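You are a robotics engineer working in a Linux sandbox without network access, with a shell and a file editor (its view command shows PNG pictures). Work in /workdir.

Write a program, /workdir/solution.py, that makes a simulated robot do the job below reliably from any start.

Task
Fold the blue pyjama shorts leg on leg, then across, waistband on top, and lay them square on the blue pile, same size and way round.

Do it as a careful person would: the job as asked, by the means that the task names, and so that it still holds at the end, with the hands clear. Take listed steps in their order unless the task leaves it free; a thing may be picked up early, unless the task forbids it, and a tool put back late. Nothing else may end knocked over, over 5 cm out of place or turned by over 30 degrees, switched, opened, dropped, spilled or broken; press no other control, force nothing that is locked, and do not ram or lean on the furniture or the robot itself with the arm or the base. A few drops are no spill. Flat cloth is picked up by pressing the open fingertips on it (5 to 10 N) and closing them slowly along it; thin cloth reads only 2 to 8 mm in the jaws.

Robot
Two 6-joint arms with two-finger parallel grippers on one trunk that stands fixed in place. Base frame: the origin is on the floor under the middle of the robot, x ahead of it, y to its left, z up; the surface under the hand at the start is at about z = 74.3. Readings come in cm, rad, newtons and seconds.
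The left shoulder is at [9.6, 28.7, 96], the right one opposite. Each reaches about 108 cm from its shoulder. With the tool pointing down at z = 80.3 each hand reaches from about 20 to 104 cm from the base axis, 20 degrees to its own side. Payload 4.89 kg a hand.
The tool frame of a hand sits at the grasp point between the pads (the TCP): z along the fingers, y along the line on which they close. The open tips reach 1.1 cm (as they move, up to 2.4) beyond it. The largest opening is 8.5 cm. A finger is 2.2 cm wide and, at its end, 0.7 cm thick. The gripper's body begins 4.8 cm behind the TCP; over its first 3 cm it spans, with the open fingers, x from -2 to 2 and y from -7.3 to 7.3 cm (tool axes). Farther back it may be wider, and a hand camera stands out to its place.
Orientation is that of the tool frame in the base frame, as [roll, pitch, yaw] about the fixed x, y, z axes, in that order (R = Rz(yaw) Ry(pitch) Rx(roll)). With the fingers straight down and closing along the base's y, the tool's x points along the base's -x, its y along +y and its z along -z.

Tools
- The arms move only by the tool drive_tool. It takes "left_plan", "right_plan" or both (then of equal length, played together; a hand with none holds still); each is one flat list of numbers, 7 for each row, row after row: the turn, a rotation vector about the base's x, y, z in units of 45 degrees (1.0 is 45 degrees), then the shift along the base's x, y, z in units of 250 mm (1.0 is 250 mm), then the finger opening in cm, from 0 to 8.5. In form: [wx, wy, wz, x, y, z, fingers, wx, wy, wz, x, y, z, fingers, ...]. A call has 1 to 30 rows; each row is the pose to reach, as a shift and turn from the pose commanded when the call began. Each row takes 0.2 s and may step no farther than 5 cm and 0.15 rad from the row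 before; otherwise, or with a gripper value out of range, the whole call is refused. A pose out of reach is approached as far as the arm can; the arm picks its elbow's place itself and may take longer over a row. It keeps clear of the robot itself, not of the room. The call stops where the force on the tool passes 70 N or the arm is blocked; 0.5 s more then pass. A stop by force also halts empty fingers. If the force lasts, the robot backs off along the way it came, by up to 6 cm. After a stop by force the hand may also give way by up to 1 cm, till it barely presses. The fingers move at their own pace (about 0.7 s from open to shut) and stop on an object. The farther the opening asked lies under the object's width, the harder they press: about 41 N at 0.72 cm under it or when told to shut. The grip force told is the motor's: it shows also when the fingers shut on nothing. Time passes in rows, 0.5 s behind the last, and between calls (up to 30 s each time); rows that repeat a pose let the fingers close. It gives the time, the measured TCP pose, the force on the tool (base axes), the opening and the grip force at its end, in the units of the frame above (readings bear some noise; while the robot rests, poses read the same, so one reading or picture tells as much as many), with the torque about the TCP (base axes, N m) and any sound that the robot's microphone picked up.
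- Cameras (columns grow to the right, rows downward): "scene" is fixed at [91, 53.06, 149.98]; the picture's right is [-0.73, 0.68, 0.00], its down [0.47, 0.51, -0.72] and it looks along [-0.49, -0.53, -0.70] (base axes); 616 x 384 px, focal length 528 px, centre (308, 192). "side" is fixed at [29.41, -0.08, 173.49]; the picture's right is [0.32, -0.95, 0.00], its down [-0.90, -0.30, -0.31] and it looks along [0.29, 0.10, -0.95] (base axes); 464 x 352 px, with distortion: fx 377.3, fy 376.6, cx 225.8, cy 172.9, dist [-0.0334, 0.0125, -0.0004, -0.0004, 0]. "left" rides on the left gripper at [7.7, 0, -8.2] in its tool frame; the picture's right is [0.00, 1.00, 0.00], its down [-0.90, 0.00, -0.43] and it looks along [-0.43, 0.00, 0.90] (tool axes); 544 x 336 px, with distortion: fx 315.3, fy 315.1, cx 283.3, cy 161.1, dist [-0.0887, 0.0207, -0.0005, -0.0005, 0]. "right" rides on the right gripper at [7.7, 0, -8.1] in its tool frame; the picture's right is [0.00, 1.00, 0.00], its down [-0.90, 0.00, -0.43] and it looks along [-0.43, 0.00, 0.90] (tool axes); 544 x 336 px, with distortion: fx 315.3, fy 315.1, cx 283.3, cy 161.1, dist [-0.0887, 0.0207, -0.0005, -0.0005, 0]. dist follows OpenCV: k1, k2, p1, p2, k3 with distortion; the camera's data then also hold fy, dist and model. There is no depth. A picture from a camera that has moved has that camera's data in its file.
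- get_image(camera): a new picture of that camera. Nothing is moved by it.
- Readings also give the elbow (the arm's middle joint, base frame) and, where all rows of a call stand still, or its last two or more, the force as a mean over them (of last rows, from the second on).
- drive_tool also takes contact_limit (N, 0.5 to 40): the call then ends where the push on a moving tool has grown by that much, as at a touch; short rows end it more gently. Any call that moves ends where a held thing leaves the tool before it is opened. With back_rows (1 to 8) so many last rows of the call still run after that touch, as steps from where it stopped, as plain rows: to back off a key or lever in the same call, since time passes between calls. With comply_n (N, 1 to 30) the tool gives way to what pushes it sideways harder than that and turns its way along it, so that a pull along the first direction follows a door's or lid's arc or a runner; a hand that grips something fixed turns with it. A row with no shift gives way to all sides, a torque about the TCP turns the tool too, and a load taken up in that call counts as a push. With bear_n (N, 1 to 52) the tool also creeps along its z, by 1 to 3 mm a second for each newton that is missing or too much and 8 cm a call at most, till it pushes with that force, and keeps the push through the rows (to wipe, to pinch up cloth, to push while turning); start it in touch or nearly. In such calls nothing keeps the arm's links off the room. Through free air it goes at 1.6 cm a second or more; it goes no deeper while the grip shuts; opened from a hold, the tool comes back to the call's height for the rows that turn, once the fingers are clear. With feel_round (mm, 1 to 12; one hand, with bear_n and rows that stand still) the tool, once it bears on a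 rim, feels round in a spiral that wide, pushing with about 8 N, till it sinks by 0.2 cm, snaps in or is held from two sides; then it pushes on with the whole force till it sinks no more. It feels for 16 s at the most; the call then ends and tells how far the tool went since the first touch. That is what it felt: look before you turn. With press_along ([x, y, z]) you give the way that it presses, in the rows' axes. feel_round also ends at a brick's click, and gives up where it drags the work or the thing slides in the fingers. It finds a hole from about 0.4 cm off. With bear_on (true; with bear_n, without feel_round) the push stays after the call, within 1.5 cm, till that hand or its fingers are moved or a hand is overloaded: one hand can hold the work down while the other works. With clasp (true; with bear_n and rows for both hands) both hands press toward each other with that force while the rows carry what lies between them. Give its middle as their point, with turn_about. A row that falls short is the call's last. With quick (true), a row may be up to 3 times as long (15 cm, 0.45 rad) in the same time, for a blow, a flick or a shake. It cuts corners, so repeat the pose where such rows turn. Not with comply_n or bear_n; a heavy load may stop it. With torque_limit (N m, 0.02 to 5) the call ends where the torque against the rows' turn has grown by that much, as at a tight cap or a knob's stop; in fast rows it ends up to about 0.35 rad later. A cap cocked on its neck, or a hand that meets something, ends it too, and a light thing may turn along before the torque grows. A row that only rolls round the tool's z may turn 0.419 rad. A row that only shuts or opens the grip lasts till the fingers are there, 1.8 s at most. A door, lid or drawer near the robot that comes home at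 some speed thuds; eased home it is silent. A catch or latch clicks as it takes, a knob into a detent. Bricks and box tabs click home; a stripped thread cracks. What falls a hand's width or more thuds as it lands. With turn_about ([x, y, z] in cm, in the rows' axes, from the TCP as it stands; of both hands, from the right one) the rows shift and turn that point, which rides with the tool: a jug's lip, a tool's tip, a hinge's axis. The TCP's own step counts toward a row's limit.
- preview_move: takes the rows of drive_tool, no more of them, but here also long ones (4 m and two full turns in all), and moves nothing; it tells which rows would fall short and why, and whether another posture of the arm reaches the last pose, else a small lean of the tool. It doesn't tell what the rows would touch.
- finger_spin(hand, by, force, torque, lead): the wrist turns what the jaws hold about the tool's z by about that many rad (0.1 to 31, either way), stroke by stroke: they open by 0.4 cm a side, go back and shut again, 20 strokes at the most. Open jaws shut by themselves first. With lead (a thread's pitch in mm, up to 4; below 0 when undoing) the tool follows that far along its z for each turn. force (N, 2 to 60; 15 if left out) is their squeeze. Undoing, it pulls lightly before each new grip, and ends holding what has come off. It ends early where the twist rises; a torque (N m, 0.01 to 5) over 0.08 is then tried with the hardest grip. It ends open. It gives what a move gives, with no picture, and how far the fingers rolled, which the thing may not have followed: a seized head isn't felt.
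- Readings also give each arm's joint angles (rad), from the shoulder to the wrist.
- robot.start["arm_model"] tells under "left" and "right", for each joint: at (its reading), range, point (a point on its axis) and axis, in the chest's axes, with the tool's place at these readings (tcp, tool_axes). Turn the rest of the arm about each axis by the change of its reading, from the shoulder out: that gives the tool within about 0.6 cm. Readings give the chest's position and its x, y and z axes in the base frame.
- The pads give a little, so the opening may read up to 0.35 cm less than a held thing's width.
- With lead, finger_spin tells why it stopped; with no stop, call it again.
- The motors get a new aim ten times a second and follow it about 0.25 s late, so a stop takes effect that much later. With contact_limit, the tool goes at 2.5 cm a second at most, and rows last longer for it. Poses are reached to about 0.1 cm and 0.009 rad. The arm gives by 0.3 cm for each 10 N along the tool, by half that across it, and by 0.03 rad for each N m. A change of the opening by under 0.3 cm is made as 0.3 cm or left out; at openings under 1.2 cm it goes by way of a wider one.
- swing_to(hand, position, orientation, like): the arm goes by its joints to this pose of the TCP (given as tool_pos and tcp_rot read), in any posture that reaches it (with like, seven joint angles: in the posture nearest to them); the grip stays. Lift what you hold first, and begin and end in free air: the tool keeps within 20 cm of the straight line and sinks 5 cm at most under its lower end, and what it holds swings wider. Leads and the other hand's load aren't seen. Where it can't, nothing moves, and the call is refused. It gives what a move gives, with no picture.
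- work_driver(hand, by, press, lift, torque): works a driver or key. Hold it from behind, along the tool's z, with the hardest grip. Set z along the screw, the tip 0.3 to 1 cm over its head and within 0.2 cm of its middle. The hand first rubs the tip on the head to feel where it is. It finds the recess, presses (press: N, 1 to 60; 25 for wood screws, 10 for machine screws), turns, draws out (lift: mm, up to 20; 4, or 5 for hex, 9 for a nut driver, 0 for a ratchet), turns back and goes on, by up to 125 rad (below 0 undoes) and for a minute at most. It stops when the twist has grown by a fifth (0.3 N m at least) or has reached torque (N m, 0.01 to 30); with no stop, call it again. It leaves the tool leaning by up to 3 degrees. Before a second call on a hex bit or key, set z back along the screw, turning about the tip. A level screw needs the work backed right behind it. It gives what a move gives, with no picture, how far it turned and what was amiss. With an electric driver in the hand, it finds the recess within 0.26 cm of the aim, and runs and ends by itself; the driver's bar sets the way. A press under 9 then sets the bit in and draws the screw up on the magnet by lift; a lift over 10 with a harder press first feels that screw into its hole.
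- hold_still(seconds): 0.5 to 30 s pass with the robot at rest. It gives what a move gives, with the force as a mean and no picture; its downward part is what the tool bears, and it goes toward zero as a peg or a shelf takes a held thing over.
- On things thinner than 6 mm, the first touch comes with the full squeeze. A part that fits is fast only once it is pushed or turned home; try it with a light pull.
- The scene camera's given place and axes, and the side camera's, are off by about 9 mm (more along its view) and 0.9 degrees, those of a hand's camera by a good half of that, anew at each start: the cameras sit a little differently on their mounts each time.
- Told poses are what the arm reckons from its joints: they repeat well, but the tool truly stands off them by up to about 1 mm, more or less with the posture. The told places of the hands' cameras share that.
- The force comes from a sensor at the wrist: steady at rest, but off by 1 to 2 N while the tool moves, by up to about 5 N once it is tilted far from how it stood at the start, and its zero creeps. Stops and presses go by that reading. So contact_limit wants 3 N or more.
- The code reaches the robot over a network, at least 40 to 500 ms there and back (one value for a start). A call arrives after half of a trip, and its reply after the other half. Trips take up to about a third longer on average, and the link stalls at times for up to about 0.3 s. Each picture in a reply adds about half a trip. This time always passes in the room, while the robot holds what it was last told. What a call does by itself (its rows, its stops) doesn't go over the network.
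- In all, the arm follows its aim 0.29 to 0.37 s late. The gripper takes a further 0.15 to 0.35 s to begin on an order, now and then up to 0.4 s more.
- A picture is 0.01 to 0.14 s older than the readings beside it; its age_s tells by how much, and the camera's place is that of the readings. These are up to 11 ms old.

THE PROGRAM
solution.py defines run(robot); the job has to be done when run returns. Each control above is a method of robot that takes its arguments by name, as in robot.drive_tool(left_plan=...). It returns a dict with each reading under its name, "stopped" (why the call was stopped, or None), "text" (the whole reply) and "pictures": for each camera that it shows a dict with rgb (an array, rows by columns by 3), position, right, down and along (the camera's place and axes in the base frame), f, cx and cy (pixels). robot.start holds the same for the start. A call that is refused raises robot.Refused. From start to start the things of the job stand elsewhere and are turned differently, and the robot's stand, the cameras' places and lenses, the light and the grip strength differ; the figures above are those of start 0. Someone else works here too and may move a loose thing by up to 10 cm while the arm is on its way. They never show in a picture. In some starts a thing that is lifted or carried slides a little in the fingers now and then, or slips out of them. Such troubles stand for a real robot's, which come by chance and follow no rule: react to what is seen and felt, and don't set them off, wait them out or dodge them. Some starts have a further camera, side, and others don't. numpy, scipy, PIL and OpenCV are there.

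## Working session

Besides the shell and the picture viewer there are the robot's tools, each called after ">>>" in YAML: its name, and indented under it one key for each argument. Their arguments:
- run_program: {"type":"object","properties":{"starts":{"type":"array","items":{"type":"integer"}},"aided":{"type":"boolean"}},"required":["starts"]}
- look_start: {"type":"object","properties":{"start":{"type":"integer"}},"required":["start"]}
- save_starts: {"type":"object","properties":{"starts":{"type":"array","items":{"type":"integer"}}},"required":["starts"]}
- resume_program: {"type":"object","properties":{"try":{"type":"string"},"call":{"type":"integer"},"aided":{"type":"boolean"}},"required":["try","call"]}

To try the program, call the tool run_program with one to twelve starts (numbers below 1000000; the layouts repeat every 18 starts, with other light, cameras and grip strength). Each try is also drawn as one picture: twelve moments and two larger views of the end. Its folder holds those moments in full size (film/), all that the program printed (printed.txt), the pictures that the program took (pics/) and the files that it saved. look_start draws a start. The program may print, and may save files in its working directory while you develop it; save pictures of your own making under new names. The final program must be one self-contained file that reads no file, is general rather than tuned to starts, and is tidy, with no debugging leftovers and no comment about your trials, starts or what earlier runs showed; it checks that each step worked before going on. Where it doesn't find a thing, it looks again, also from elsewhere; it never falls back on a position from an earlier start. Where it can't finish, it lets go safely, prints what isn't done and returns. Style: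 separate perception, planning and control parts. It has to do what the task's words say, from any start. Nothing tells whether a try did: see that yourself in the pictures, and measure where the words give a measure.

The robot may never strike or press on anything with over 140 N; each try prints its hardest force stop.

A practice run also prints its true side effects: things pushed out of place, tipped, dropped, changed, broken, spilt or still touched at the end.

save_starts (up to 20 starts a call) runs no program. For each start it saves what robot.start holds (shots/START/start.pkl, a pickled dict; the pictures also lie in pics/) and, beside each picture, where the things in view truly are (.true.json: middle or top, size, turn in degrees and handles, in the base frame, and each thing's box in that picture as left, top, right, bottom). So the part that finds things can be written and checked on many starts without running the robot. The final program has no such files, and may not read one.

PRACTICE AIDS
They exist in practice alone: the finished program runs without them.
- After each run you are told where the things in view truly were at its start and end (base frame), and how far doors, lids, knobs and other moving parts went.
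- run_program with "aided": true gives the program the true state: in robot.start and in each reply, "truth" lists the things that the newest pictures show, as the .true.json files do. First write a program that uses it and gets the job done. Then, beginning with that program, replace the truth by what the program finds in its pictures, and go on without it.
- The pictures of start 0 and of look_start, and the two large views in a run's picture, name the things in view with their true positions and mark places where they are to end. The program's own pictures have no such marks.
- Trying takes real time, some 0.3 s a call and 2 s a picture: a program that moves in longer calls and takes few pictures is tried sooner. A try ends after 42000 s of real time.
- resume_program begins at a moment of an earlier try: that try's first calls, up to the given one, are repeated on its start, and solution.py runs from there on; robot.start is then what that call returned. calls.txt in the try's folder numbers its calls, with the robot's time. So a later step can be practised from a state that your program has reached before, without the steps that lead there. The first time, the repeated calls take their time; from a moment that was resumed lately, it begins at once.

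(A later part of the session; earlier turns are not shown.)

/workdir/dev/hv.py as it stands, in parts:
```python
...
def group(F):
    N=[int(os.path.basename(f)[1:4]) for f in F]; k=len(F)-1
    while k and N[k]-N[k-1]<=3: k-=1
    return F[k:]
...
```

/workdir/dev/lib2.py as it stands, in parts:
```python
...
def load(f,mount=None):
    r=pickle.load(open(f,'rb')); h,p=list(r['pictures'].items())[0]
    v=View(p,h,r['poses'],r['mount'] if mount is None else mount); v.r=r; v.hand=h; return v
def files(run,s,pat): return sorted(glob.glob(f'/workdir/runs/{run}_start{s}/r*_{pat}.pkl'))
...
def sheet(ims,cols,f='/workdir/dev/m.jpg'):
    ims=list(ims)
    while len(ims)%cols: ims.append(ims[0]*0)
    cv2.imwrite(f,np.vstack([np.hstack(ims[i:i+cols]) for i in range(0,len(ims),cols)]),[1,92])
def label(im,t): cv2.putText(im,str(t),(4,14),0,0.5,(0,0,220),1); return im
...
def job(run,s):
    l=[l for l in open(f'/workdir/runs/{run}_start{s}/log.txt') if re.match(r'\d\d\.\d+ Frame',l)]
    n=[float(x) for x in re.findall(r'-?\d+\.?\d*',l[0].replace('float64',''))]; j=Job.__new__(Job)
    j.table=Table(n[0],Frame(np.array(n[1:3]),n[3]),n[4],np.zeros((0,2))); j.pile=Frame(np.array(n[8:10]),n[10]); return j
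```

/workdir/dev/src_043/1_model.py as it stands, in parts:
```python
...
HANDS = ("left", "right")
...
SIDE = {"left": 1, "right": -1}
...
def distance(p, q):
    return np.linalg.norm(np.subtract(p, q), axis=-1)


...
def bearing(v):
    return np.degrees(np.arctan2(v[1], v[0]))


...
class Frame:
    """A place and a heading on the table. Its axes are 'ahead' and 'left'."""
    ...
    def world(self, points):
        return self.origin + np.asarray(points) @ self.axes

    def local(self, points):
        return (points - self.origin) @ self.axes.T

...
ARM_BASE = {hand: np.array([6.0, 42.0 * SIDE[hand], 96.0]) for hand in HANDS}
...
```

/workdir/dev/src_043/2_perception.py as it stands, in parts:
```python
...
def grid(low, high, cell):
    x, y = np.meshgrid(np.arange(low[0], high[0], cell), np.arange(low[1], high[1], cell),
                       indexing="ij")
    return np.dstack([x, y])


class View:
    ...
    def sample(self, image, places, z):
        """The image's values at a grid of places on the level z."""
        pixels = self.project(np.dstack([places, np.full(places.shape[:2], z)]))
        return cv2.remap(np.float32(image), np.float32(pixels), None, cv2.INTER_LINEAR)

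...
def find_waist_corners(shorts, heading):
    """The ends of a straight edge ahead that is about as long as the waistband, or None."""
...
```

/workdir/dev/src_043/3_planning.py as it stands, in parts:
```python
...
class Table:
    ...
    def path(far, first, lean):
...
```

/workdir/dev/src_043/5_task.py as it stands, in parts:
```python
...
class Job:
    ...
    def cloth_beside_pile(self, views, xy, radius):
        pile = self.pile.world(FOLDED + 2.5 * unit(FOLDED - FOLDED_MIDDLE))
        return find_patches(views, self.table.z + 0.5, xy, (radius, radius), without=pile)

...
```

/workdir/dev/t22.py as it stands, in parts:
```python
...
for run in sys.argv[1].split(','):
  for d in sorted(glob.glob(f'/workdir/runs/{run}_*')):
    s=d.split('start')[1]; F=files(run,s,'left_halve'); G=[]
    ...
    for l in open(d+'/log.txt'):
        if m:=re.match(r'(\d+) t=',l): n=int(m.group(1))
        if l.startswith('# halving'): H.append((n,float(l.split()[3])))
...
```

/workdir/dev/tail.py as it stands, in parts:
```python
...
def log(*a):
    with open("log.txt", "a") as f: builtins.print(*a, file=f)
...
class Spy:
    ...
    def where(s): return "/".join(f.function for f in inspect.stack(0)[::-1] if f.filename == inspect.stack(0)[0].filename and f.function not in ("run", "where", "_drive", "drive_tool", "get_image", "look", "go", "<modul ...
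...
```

View /workdir/dev/m.jpg

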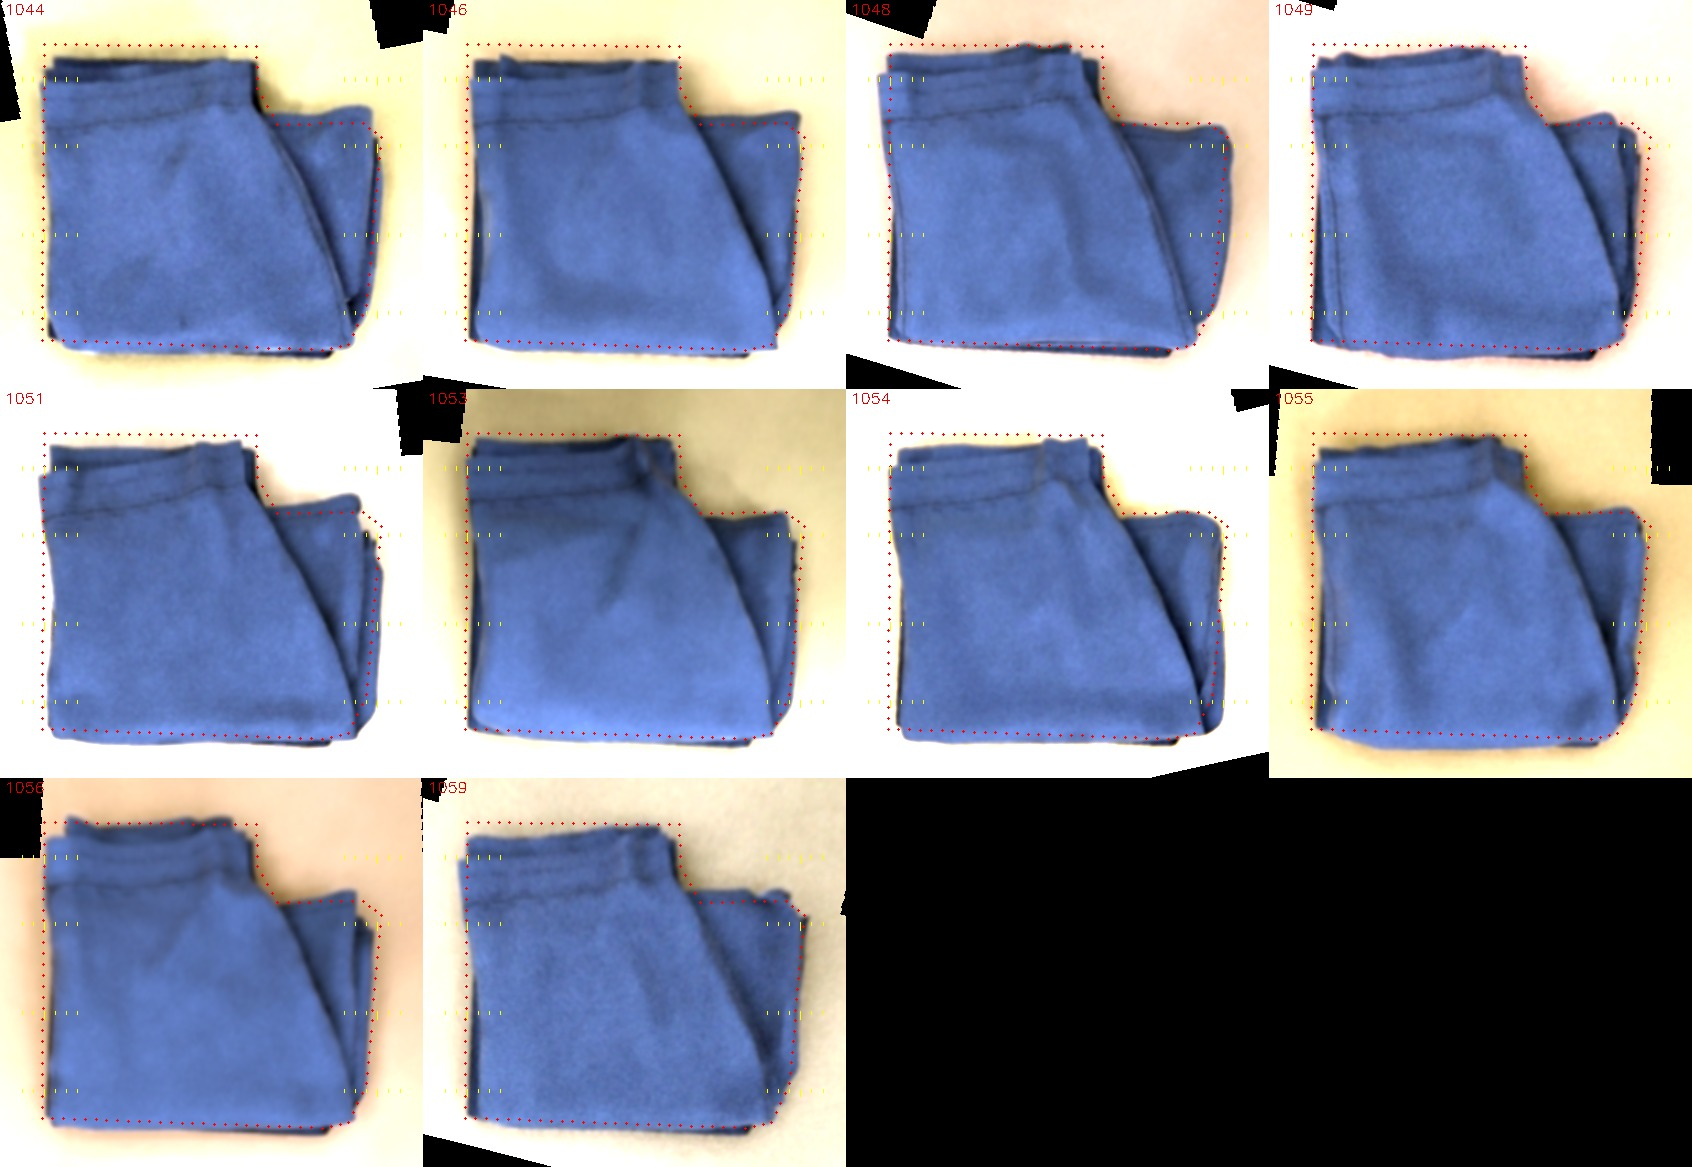

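```bash
cd /workdir/dev; cat gv.py | head -30; grep -E "^[0-9][0-9]\.[0-9]+ Frame" ../runs/043_start1060/log.txt ../runs/043_start1061/log.txt; awk '/# pick 1692/,/# pick 1626/' ../runs/043_start1061/log.txt | sed 's/do\/new\/spread\///' | cut -c1-300
```

```text
# gv.py run start cols : all 'see' pictures of a try in the table frame, with truth corners and tools
from lib2 import *
run,s,cols=sys.argv[1],sys.argv[2],int(sys.argv[3]); lo=int(sys.argv[4]) if sys.argv[4:] else 0; hi_=int(sys.argv[5]) if sys.argv[5:] else 9999
j=job(run,s); F=j.table.front; cell=0.3; hi=np.array((68,88)); P=F.world(grid((-6,-8),hi,cell)); ims=[]; lastn=-9
for f in files(run,s,'*'):
    n=int(os.path.basename(f)[1:4])
    if not lo<=n<=hi_: continue
    v=load(f)
    if 'see' not in v.r['where']: continue
    if n-lastn==2: lastn=n; continue
    lastn=n
    im=v.sample(v.rgb,P,j.table.z+.6); im=im/np.median(v.rgb[v.cloth>0],0); im=np.where(im>0,(1+(im-1)*1.3),0)*(.35,.45,.7); o=np.ascontiguousarray(np.clip(im*255,0,255).astype(np.uint8)[::-1,::-1,::-1])
    px=lambda q:tuple(int(x) for x in ((hi-F.local(np.array(q[:2])))/cell)[::-1])
    for t in v.r.get('truth') or []:
        if 'own_corners' in t:
            for i,q in enumerate(t['own_corners']+[t['neck']]): cv2.circle(o,px(q),4 if q[2]<j.table.z+5 else 7,[(0,0,255),(255,0,255),(0,255,0),(255,255,0),(0,255,255)][i],2)
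    for h,p in v.r['poses'].items():
        if p[6]==0: cv2.drawMarker(o,px(p),(0,0,0),0,14,2)
    ims.append(label(o,s+' '+os.path.basename(f)[1:-4]))
sheet(ims,cols)
../runs/043_start1060/log.txt:73.72702135858137 Frame(origin=array([39.4 , 14.18]), heading=np.float64(-2.0)) 70.35870210341545 366 [103.11  85.73] Frame(origin=array([87.55,  5.81]), heading=np.float64(-13.97183576398241))
../runs/043_start1061/log.txt:74.27899297523932 Frame(origin=array([ 49.4 , -20.71]), heading=np.float64(-5.0)) 71.65805501720656 235 [115.58  50.43] Frame(origin=array([ 95.97, -27.03]), heading=np.float64(-8.708737041483781))
# pick 1692 W
88 t=170 wide:take_waistband/take/move n=13 | l [96.89 28.66 87.7 ] F[-1.2  0.7 -0.8] w8.52 g0.0 | r [97.76  3.14 88.02] F[-1.1  0.2  0.2] w8.52 g0.2 
take {'left': Corner(tip=array([98.77, 31.83]), inward=np.float64(-128.6742926288615), angle=108.48000921143588), 'right': Corner(tip=array([100.67,  -0.03]), inward=np.float64(110.09471528793296), angle=53.476060878876844)}
91 t=172 wide:take_waistband/take/move n=1 | l [96.75 29.19 87.72] F[-1.   0.4 -0.2] w8.52 g0.0 | r [97.77  2.5  87.99] F[-1.  -0.4 -0.1] w8.52 g0.1 
92 t=174 wide:take_waistband/take/pinch/press/move n=3 | l [96.52 29.02 78.67] F[-0.7  0.5  0.3] w4.51 g0.1 | r [97.21  2.42 78.96] F[-1.  -0.7  0.5] w4.51 g0.0 
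93 t=176 wide:take_waistband/take/pinch/press/move n=3 | l [96.53 29.18 76.79] F[-0.3 -0.1  1.5] w4.51 g0.0 | r [97.11  2.35 76.92] F[-1.   0.1  0.5] w4.51 g0.1 
94 t=177 wide:take_waistband/take/pinch/press/move n=1 | l [96.52 29.16 76.74] F[ 0.  -0.3  3.3] w4.51 g0.2 | r [97.09  2.35 76.8 ] F[-0.8 -0.6  3.5] w4.51 g0.4 
95 t=178 wide:take_waistband/take/pinch/press/move n=1 | l [96.53 29.16 76.71] F[-0.1  0.   5.6] w4.56 g0.3 | r [97.09  2.35 76.79] F[-1.3 -0.5  4.3] w4.51 g0.1 
96 t=179 wide:take_waistband/take/pinch/press/move n=1 | r [97.09  2.36 76.78] F[-1.4 -0.6  5.6] w4.51 g0.3 
97 t=182 wide:take_waistband/take/pinch n=6 | l [96.51 29.04 76.95] F[-0.6 -3.1  2.5] w1.51 g2.3 | r [96.94  2.55 76.98] F[-1.   3.6  5. ] w1.68 g2.5 
98 t=188 wide:take_waistband/take/pinch n=1 | l [96.51 28.82 77.04] F[ 0.3 -5.9  3. ] w0.6 g15.8 | r [96.91  2.67 76.95] F[-0.6  7.3  4.4] w0.29 g41.7 
99 t=189 wide:take_waistband/move n=1 | l [96.42 28.42 78.76] F[-0.7 -0.7 -0.4] w0.43 g41.6 | r [97.05  2.99 78.66] F[-1.6  0.6 -0.8] w0.29 g41.8 
100 t=191 wide:take_waistband/tighten/feel n=10 | l [96.46 28.6  78.78] F[-0.8 -2.5 -0.5] w0.43 g41.9 | r [97.04  2.92 78.72] F[-1.7  1.5 -0.7] w0.29 g41.6 STOP stopped in row 3 (left hand): the force on the tool changed by as much
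101 t=192 wide:take_waistband/tighten/move n=1 | l [96.39 28.5  78.73] F[-0.5 -1.1 -0.9] w0.43 g41.6 | r [97.03  3.01 78.64] F[-1.6  0.4 -0.7] w0.29 g42.1 
span 25.493206885341376
102 t=198 legs:new/lay_down/move n=26 | l [ 57.85  23.42 127.12] F[-0.9 -1.  -1.4] w0.43 g42.0 | r [ 55.67  -1.94 127.15] F[ 0.1  1.1 -1.9] w0.29 g41.8 
103 t=204 legs:new/lay_down/move n=26 | l [99.1  19.87 80.49] F[-2.7 -1.8 -0.4] w0.43 g41.8 | r [96.84 -5.5  80.43] F[-1.   1.5 -0.2] w0.29 g42.1 
104 t=206 legs:new/lay_down/release/move n=1 | l [99.17 19.93 80.42] F[-2.1  0.3 -0.1] w4.03 g0.0 | r [96.91 -5.57 80.35] F[-0.8 -0.4 -0.1] w3.96 g0.0 
105 t=208 legs:new/lay_down/release/move n=5 | l [99.64 22.96 89.43] F[-1.6 -0.5 -0.7] w4.03 g0.0 | r [96.85 -8.92 89.38] F[ 0.  -0.9 -0.3] w3.96 g0.0 
106 t=211 legs:new/lay_down/see/look_down/travel/move n=13 | l [ 57.87  10.65 127.61] F[ 0.5  0.8 -1.2] w8.52 g0.1 | r [ 67.6  -42.37 102.33] F[ 0.5 -0.1 -0.5] w8.52 g0.0 
# pick 1821 W
108 t=216 wide:take_waistband/take/move n=14 | l [100.9   17.09  87.81] F[-1.9  0.2 -0.5] w8.52 g0.1 | r [95.99 -4.99 87.84] F[-1.  -0.2 -0.1] w8.52 g0.1 
take {'left': Corner(tip=array([103.77,  19.15]), inward=np.float64(-157.43728054100063), angle=90.52733163067008), 'right': Corner(tip=array([101.05,  -7.01]), inward=np.float64(157.80576827936767), angle=83.01521831673261)}
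111 t=218 wide:take_waistband/take/move n=3 | l [100.82  17.11  87.87] F[-1.2 -0.1 -0.5] w8.52 g0.2 | r [98.88 -3.89 88.02] F[-0.9 -0.4 -0.8] w8.52 g0.1 
112 t=220 wide:take_waistband/take/pinch/press/move n=3 | l [100.56  17.15  78.91] F[-1.  -0.6 -0.2] w4.51 g0.1 | r [98.36 -3.8  78.92] F[-1.   0.5 -0.7] w4.51 g0.0 
113 t=221 wide:take_waistband/take/pinch/press/move n=3 | l [100.49  17.25  76.84] F[-1.5 -0.3  1.8] w4.51 g0.2 | r [98.3  -3.71 76.94] F[-0.7  0.2  1.3] w4.51 g0.5 
114 t=222 wide:take_waistband/take/pinch/press/move n=1 | l [100.48  17.26  76.79] F[-1.6 -0.2  3.1] w4.56 g0.4 | r [98.28 -3.7  76.9 ] F[-0.6  0.3  3. ] w4.51 g0.3 
115 t=224 wide:take_waistband/take/pinch/press/move n=1 | l [100.48  17.26  76.78] F[-2.  -0.3  5. ] w4.56 g0.3 | r [98.28 -3.68 76.89] F[-0.3  0.5  4.5] w4.51 g0.2 
116 t=226 wide:take_waistband/take/pinch n=6 | l [100.39  17.28  77.01] F[-1.1  0.9  3.1] w1.56 g1.9 | r [98.16 -3.76 77.06] F[-0.9 -0.8  4.5] w1.61 g0.9 
117 t=232 wide:take_waistband/take/pinch n=1 | l [100.42  17.25  77.04] F[-2.1  0.6  3. ] w0.72 g8.5 | r [98.15 -3.71 77.03] F[-1.9 -0.9  4.2] w0.0 g29.3 
118 t=233 wide:take_waistband/take/pinch/move n=1 | r [98.19 -3.66 80.86] F[-1.1 -0.2 -0.4] w0.0 g29.5 
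119 t=235 wide:take_waistband/take/move n=2 | r [98.35 -2.96 88.09] F[-1.7  0.2 -0.6] w8.52 g0.7 
take {'right': Corner(tip=array([101.05,  -7.01]), inward=np.float64(157.80576827936767), angle=83.01521831673261)}
121 t=236 wide:take_waistband/take/move n=1 | r [98.32 -2.93 88.01] F[-1.5  0.4 -0.9] w8.52 g0.1 
122 t=238 wide:take_waistband/take/pinch/press/move n=3 | r [97.67 -2.82 78.85] F[-1.1  0.2 -0.6] w4.51 g0.0 
123 t=239 wide:take_waistband/take/pinch/press/move n=3 | r [97.7  -2.76 76.89] F[-1.   0.3  0.4] w4.51 g0.8 
124 t=240 wide:take_waistband/take/pinch/press/move n=1 | r [97.67 -2.77 76.79] F[-1.   0.4  1.4] w4.51 g0.1 
125 t=241 wide:take_waistband/take/pinch/press/move n=1 | r [97.66 -2.76 76.75] F[-0.9  0.   3. ] w4.56 g0.4 
126 t=242 wide:take_waistband/take/pinch/press/move n=1 | r [97.67 -2.76 76.74] F[-1.   0.3  4.9] w4.56 g0.7 
127 t=244 wide:take_waistband/take/pinch n=6 | r [97.55 -2.56 76.89] F[-0.9  3.9  2.8] w1.32 g2.6 
128 t=247 wide:take_waistband/take/pinch n=1 | r [97.54 -2.5  76.9 ] F[0.  6.5 2.9] w0.41 g41.9 
129 t=248 wide:take_waistband/move n=1 | l [100.38  16.55  78.81] F[-1.7  1.1 -1.3] w0.67 g7.0 | r [97.64 -2.03 78.76] F[-1.6 -0.5 -0.5] w0.41 g41.1 
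130 t=249 wide:take_waistband/tighten/feel n=16 | l [100.39  16.87  78.8 ] F[-1.8 -1.4 -1. ] w0.67 g7.0 | r [97.57 -2.33 78.71] F[-1.4  1.3 -1.1] w0.41 g41.4 STOP stopped in row 3 (left hand): the force on the tool changed by as much
131 t=250 wide:take_waistband/tighten/move n=1 | l [100.38  16.73  78.81] F[-1.6 -0.7 -0.7] w0.67 g7.3 | r [97.64 -2.28 78.68] F[-1.6  0.4 -1. ] w0.41 g41.6 
span 19.247554072512003
132 t=256 legs:new/lay_down/move n=26 | l [ 54.33  20.66 127.26] F[-1.2 -0.9 -1.9] w0.29 g41.9 | r [ 52.63   1.51 127.28] F[-0.3  0.9 -1.8] w0.41 g42.1 
133 t=262 legs:new/lay_down/move n=25 | l [98.84 16.7  80.47] F[-2.  -0.8 -0.7] w0.29 g41.2 | r [97.04 -2.49 80.37] F[-1.2  0.8  0. ] w0.41 g41.7 
134 t=264 legs:new/lay_down/release/move n=1 | l [98.84 16.72 80.38] F[-1.9 -0.2 -0.2] w3.96 g0.0 | r [97.02 -2.45 80.29] F[-0.9  0.2  0. ] w4.01 g0.0 
135 t=266 legs:new/lay_down/release/move n=5 | l [99.3  19.8  89.36] F[-0.8  0.2 -0.3] w3.96 g0.2 | r [97.02 -5.84 89.34] F[-0.4 -0.3 -0.6] w4.01 g0.1 
136 t=270 legs:new/lay_down/see/look_down/travel/move n=13 | l [ 57.88  10.66 127.67] F[ 0.3  0.7 -1.1] w8.52 g0.1 | r [ 67.53 -42.42 102.28] F[ 0.1  0.1 -0.3] w8.47 g0.1 
# pick 1626 h
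```

```bash
cd /workdir/dev; python gv.py 043 1061 5; cp m.jpg m1.jpg; cat > cv.py <<'E'
# cv.py run starts cols : close-up ortho views of the waist corners before the pinch (hover looks)
from lib2 import *
run,starts,cols=sys.argv[1],sys.argv[2].split(','),int(sys.argv[3])
if starts==['all']: starts=sorted((d.split('start')[1] for d in glob.glob(f'/workdir/runs/{run}_*')),key=lambda x:int(x.split('_')[0]))
ims=[]; cell=0.08
for s in starts:
    j=job(run,s); L=open(f'/workdir/runs/{run}_start{s}/log.txt').read().split('\n'); n=0; w=''
    for i,l in enumerate(L):
        if m:=re.match(r'(\d+) t=',l): n=int(m.group(1)); w=l
        if l.startswith('take') and 'take_waistband' in w and l.count('Corner')==2:
            x=[float(q) for q in re.findall(r'-?\d+\.?\d*(?:e[-+]\d+)?',l.replace('float64',''))]; tips=np.array([x[0:2],x[4:6]]); h=bearing(tips[0]-tips[1])-90
            sp=next((q for q in L[i:] if q.startswith('span')),'span 0'); pair=[]
            for k,hand in enumerate(HANDS):
                v=load(glob.glob(f'/workdir/runs/{run}_start{s}/r{n+1+k:03d}_{hand}*')[0]); F=Frame(tips[k],h); hi=np.array((3,3.5 if k==0 else 13.5)); P=F.world(grid(hi-(14,17),hi-.01,cell))
                im=v.sample(v.rgb,P,j.table.z+.6)/np.median(v.rgb[v.cloth>0],0); o=np.ascontiguousarray(np.clip(np.where(im>0,1+(im-1)*1.4,0)*(.35,.45,.7)*255,0,255).astype(np.uint8)[::-1,::-1,::-1])
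                px=lambda q:tuple(int(t) for t in ((hi-q)/cell)[::-1]); c=np.array((-2,-SIDE[hand]*2.6))
                for e in (1,-1): cv2.rectangle(o,px(c+(1.1,e*2.25)),px(c+(-1.1,e*2.95)),(0,0,255),1)
                pair.append(o)
            ims.append(label(np.hstack(pair),f'{s} d{distance(*tips):.1f} a{x[3]:.0f},{x[7]:.0f} sp{float(sp[5:]):.1f}'))
sheet(ims,cols)
E
python cv.py 043 all 4
```

```text
(no output)
```

View /workdir/dev/m1.jpg

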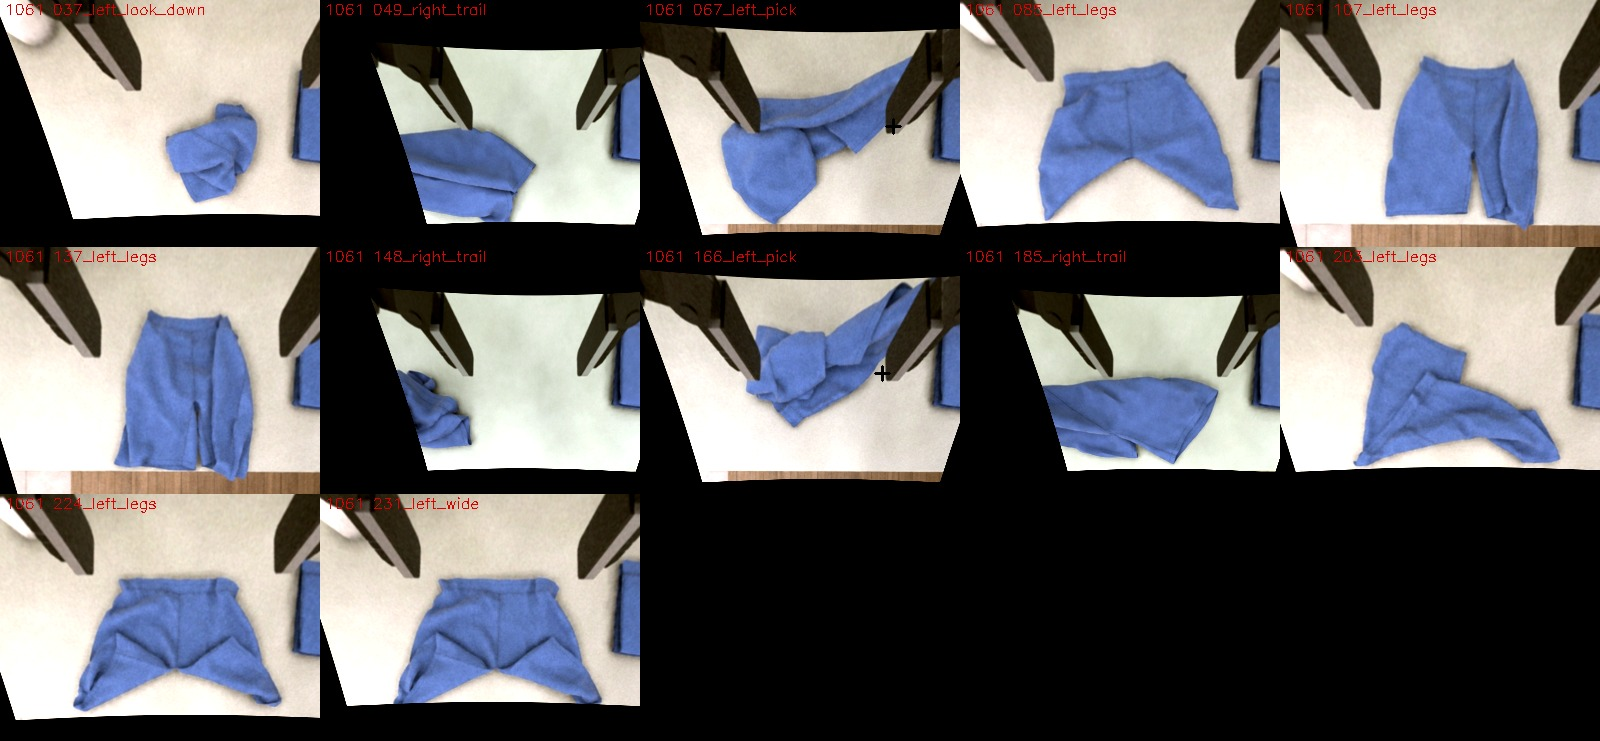

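View /workdir/dev/m.jpg

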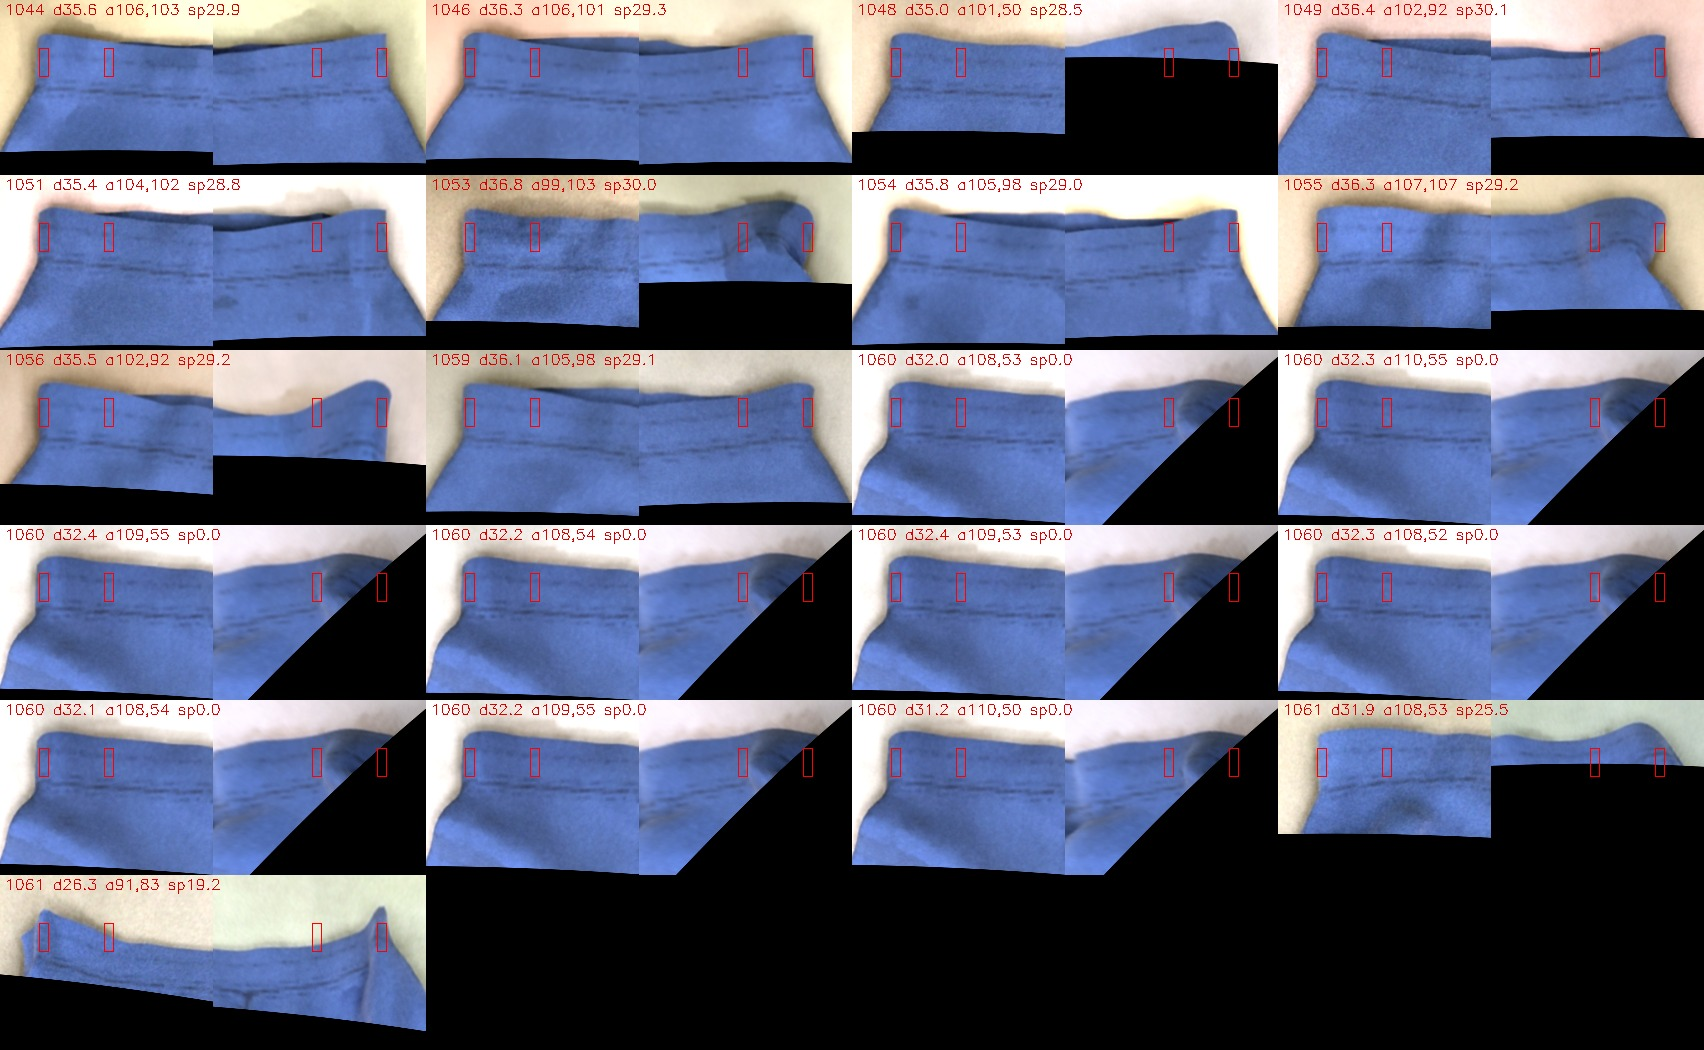

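```bash
cd /workdir/dev
cat > tv.py <<'E'
# tv.py runs cols : first tent lay in table frame, with waist corner data
from lib2 import *
import lib2; lib2.log=lambda *a:None
ims=[]; cell=.25
for run in sys.argv[1].split(','):
  for d in sorted(glob.glob(f'/workdir/runs/{run}_*')):
    s=d.split('start')[1]; j=job(run,s); F=j.table.front
    fs=[f for f in files(run,s,'left_legs')+files(run,s,'left_open')]; fs.sort()
    if not fs: continue
    n0=int(os.path.basename(fs[0])[1:4]); V=[load(f) for f in fs if int(os.path.basename(f)[1:4])<=n0+6]; v=V[0]
    p=j.cloth_beside_pile(V,v.eye[:2],70)[0]; w=find_waist_corners(p,F.heading)
    hi=np.array((62,72)); P=F.world(grid((-3,-6),hi,cell))
    im=v.sample(v.rgb,P,j.table.z+.6)/np.median(v.rgb[v.cloth>0],0); o=np.ascontiguousarray(np.clip(np.where(im>0,(1+(im-1)*1.3),0)*(.35,.45,.7)*255,0,255).astype(np.uint8)[::-1,::-1,::-1])
    px=lambda q:tuple(int(x) for x in ((hi-F.local(np.array(q[:2])))/cell)[::-1]); t=''
    if w:
        for c in w.values(): cv2.circle(o,px(c.tip),3,(0,0,255),1)
        t=f"d{distance(w['left'].tip,w['right'].tip):.1f} a{w['left'].angle:.0f},{w['right'].angle:.0f} r{distance(w['right'].tip,ARM_BASE['right'][:2]):.0f}"
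    ims.append(label(o,f'{s}/{int(s)%18} {t}'))
sheet(ims,int(sys.argv[2]))
E
python tv.py 039,043 6
```

```text
(no output)
```

View /workdir/dev/m.jpg

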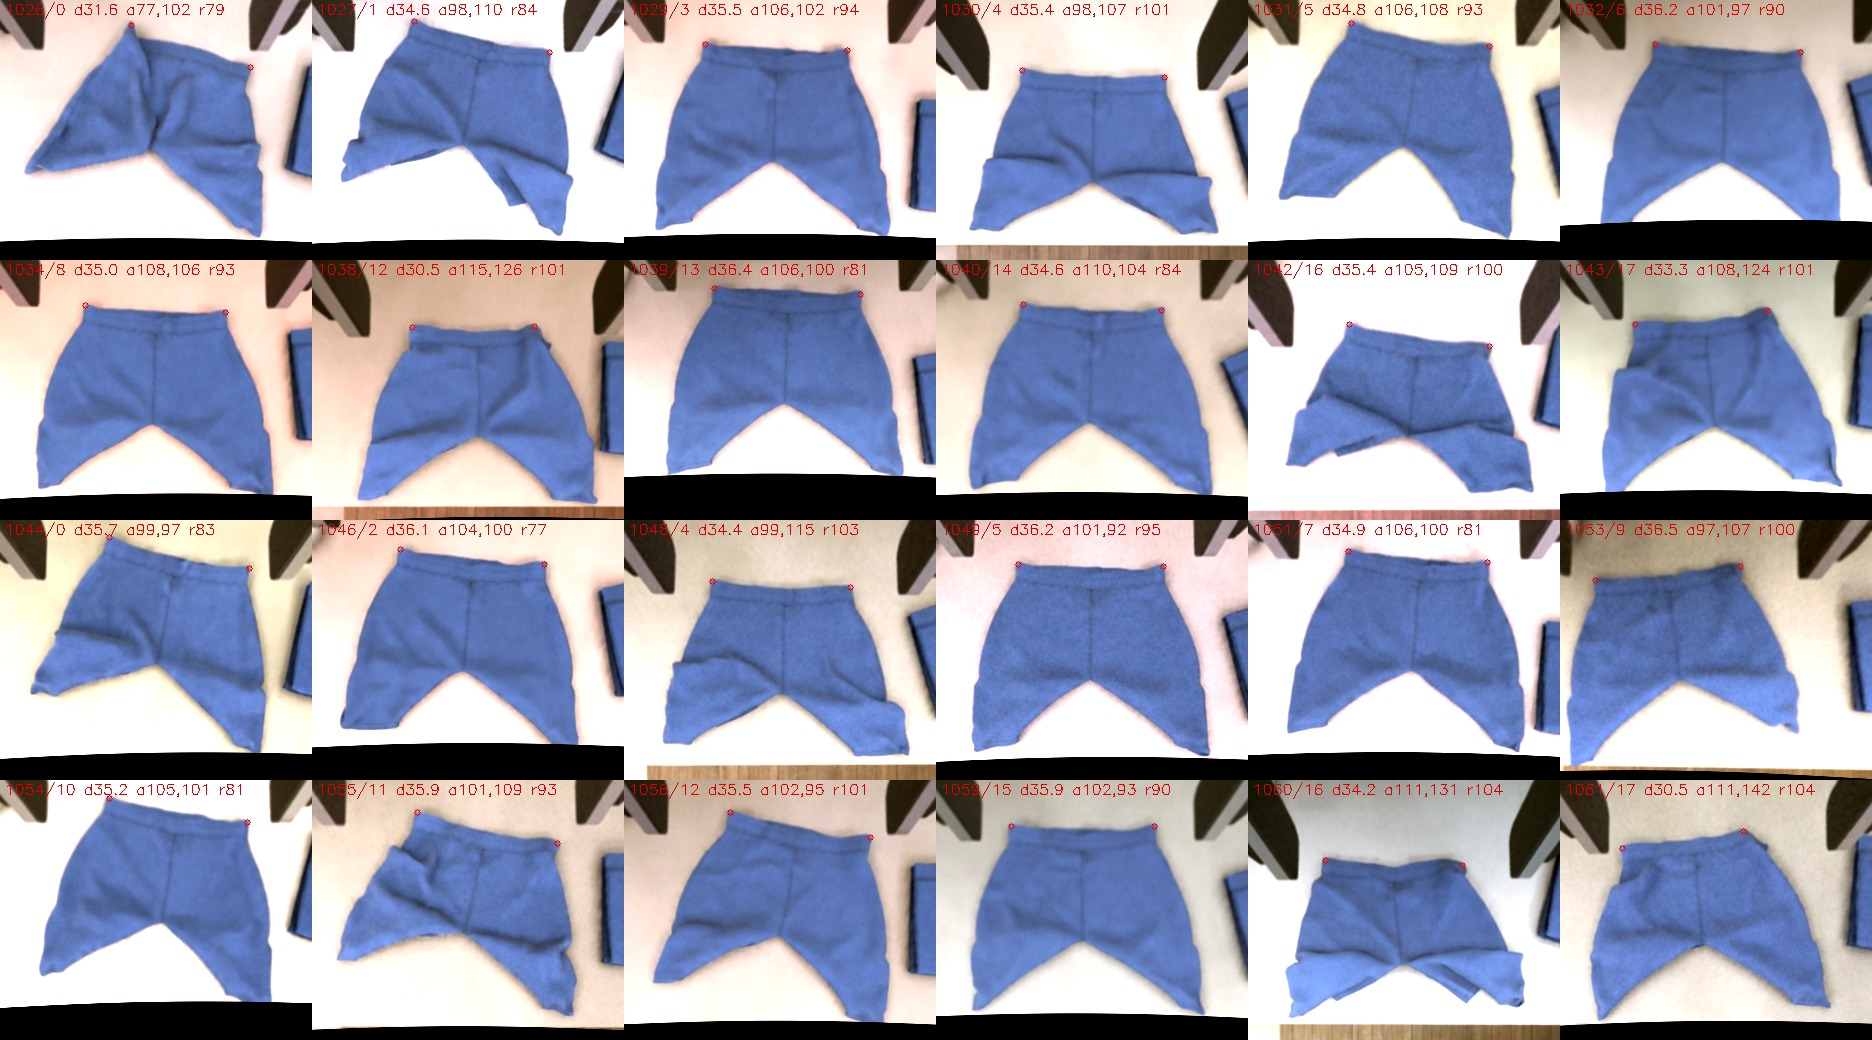

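```bash
cd /workdir/dev; cat > t28.py <<'E'
from lib2 import *
import lib2; lib2.log=lambda *a:None
ims=[]; cell=.06
for run,s in (('039',1038),('039',1043),('043',1060),('043',1061),('043',1053),('043',1055)):
    j=job(run,s); F=j.table.front
    fs=sorted(files(run,s,'left_legs')+files(run,s,'left_open')); n0=int(os.path.basename(fs[0])[1:4]); V=[load(f) for f in fs if int(os.path.basename(f)[1:4])<=n0+6]
    p=j.cloth_beside_pile(V,V[0].eye[:2],70)[0]; w=find_waist_corners(p,F.heading)
    r=load([f for f in files(run,s,'right_*') if int(os.path.basename(f)[1:4])>n0][0])
    G=Frame(w['right'].tip,F.heading); P=G.world(grid((-12,-10),(4,8),cell)); col=[]
    for v in (V[0],V[-1],r):
        im=v.sample(v.rgb,P,j.table.z+.6)/np.median(v.rgb[v.cloth>0],0); col.append(np.ascontiguousarray(np.clip(np.where(im>0,(1+(im-1)*1.5),0)*(.35,.45,.7)*255,0,255).astype(np.uint8)[::-1,::-1,::-1]))
    ims.append(label(np.vstack(col),s))
sheet(ims,6)
E
python t28.py
```

```text
(no output)
```

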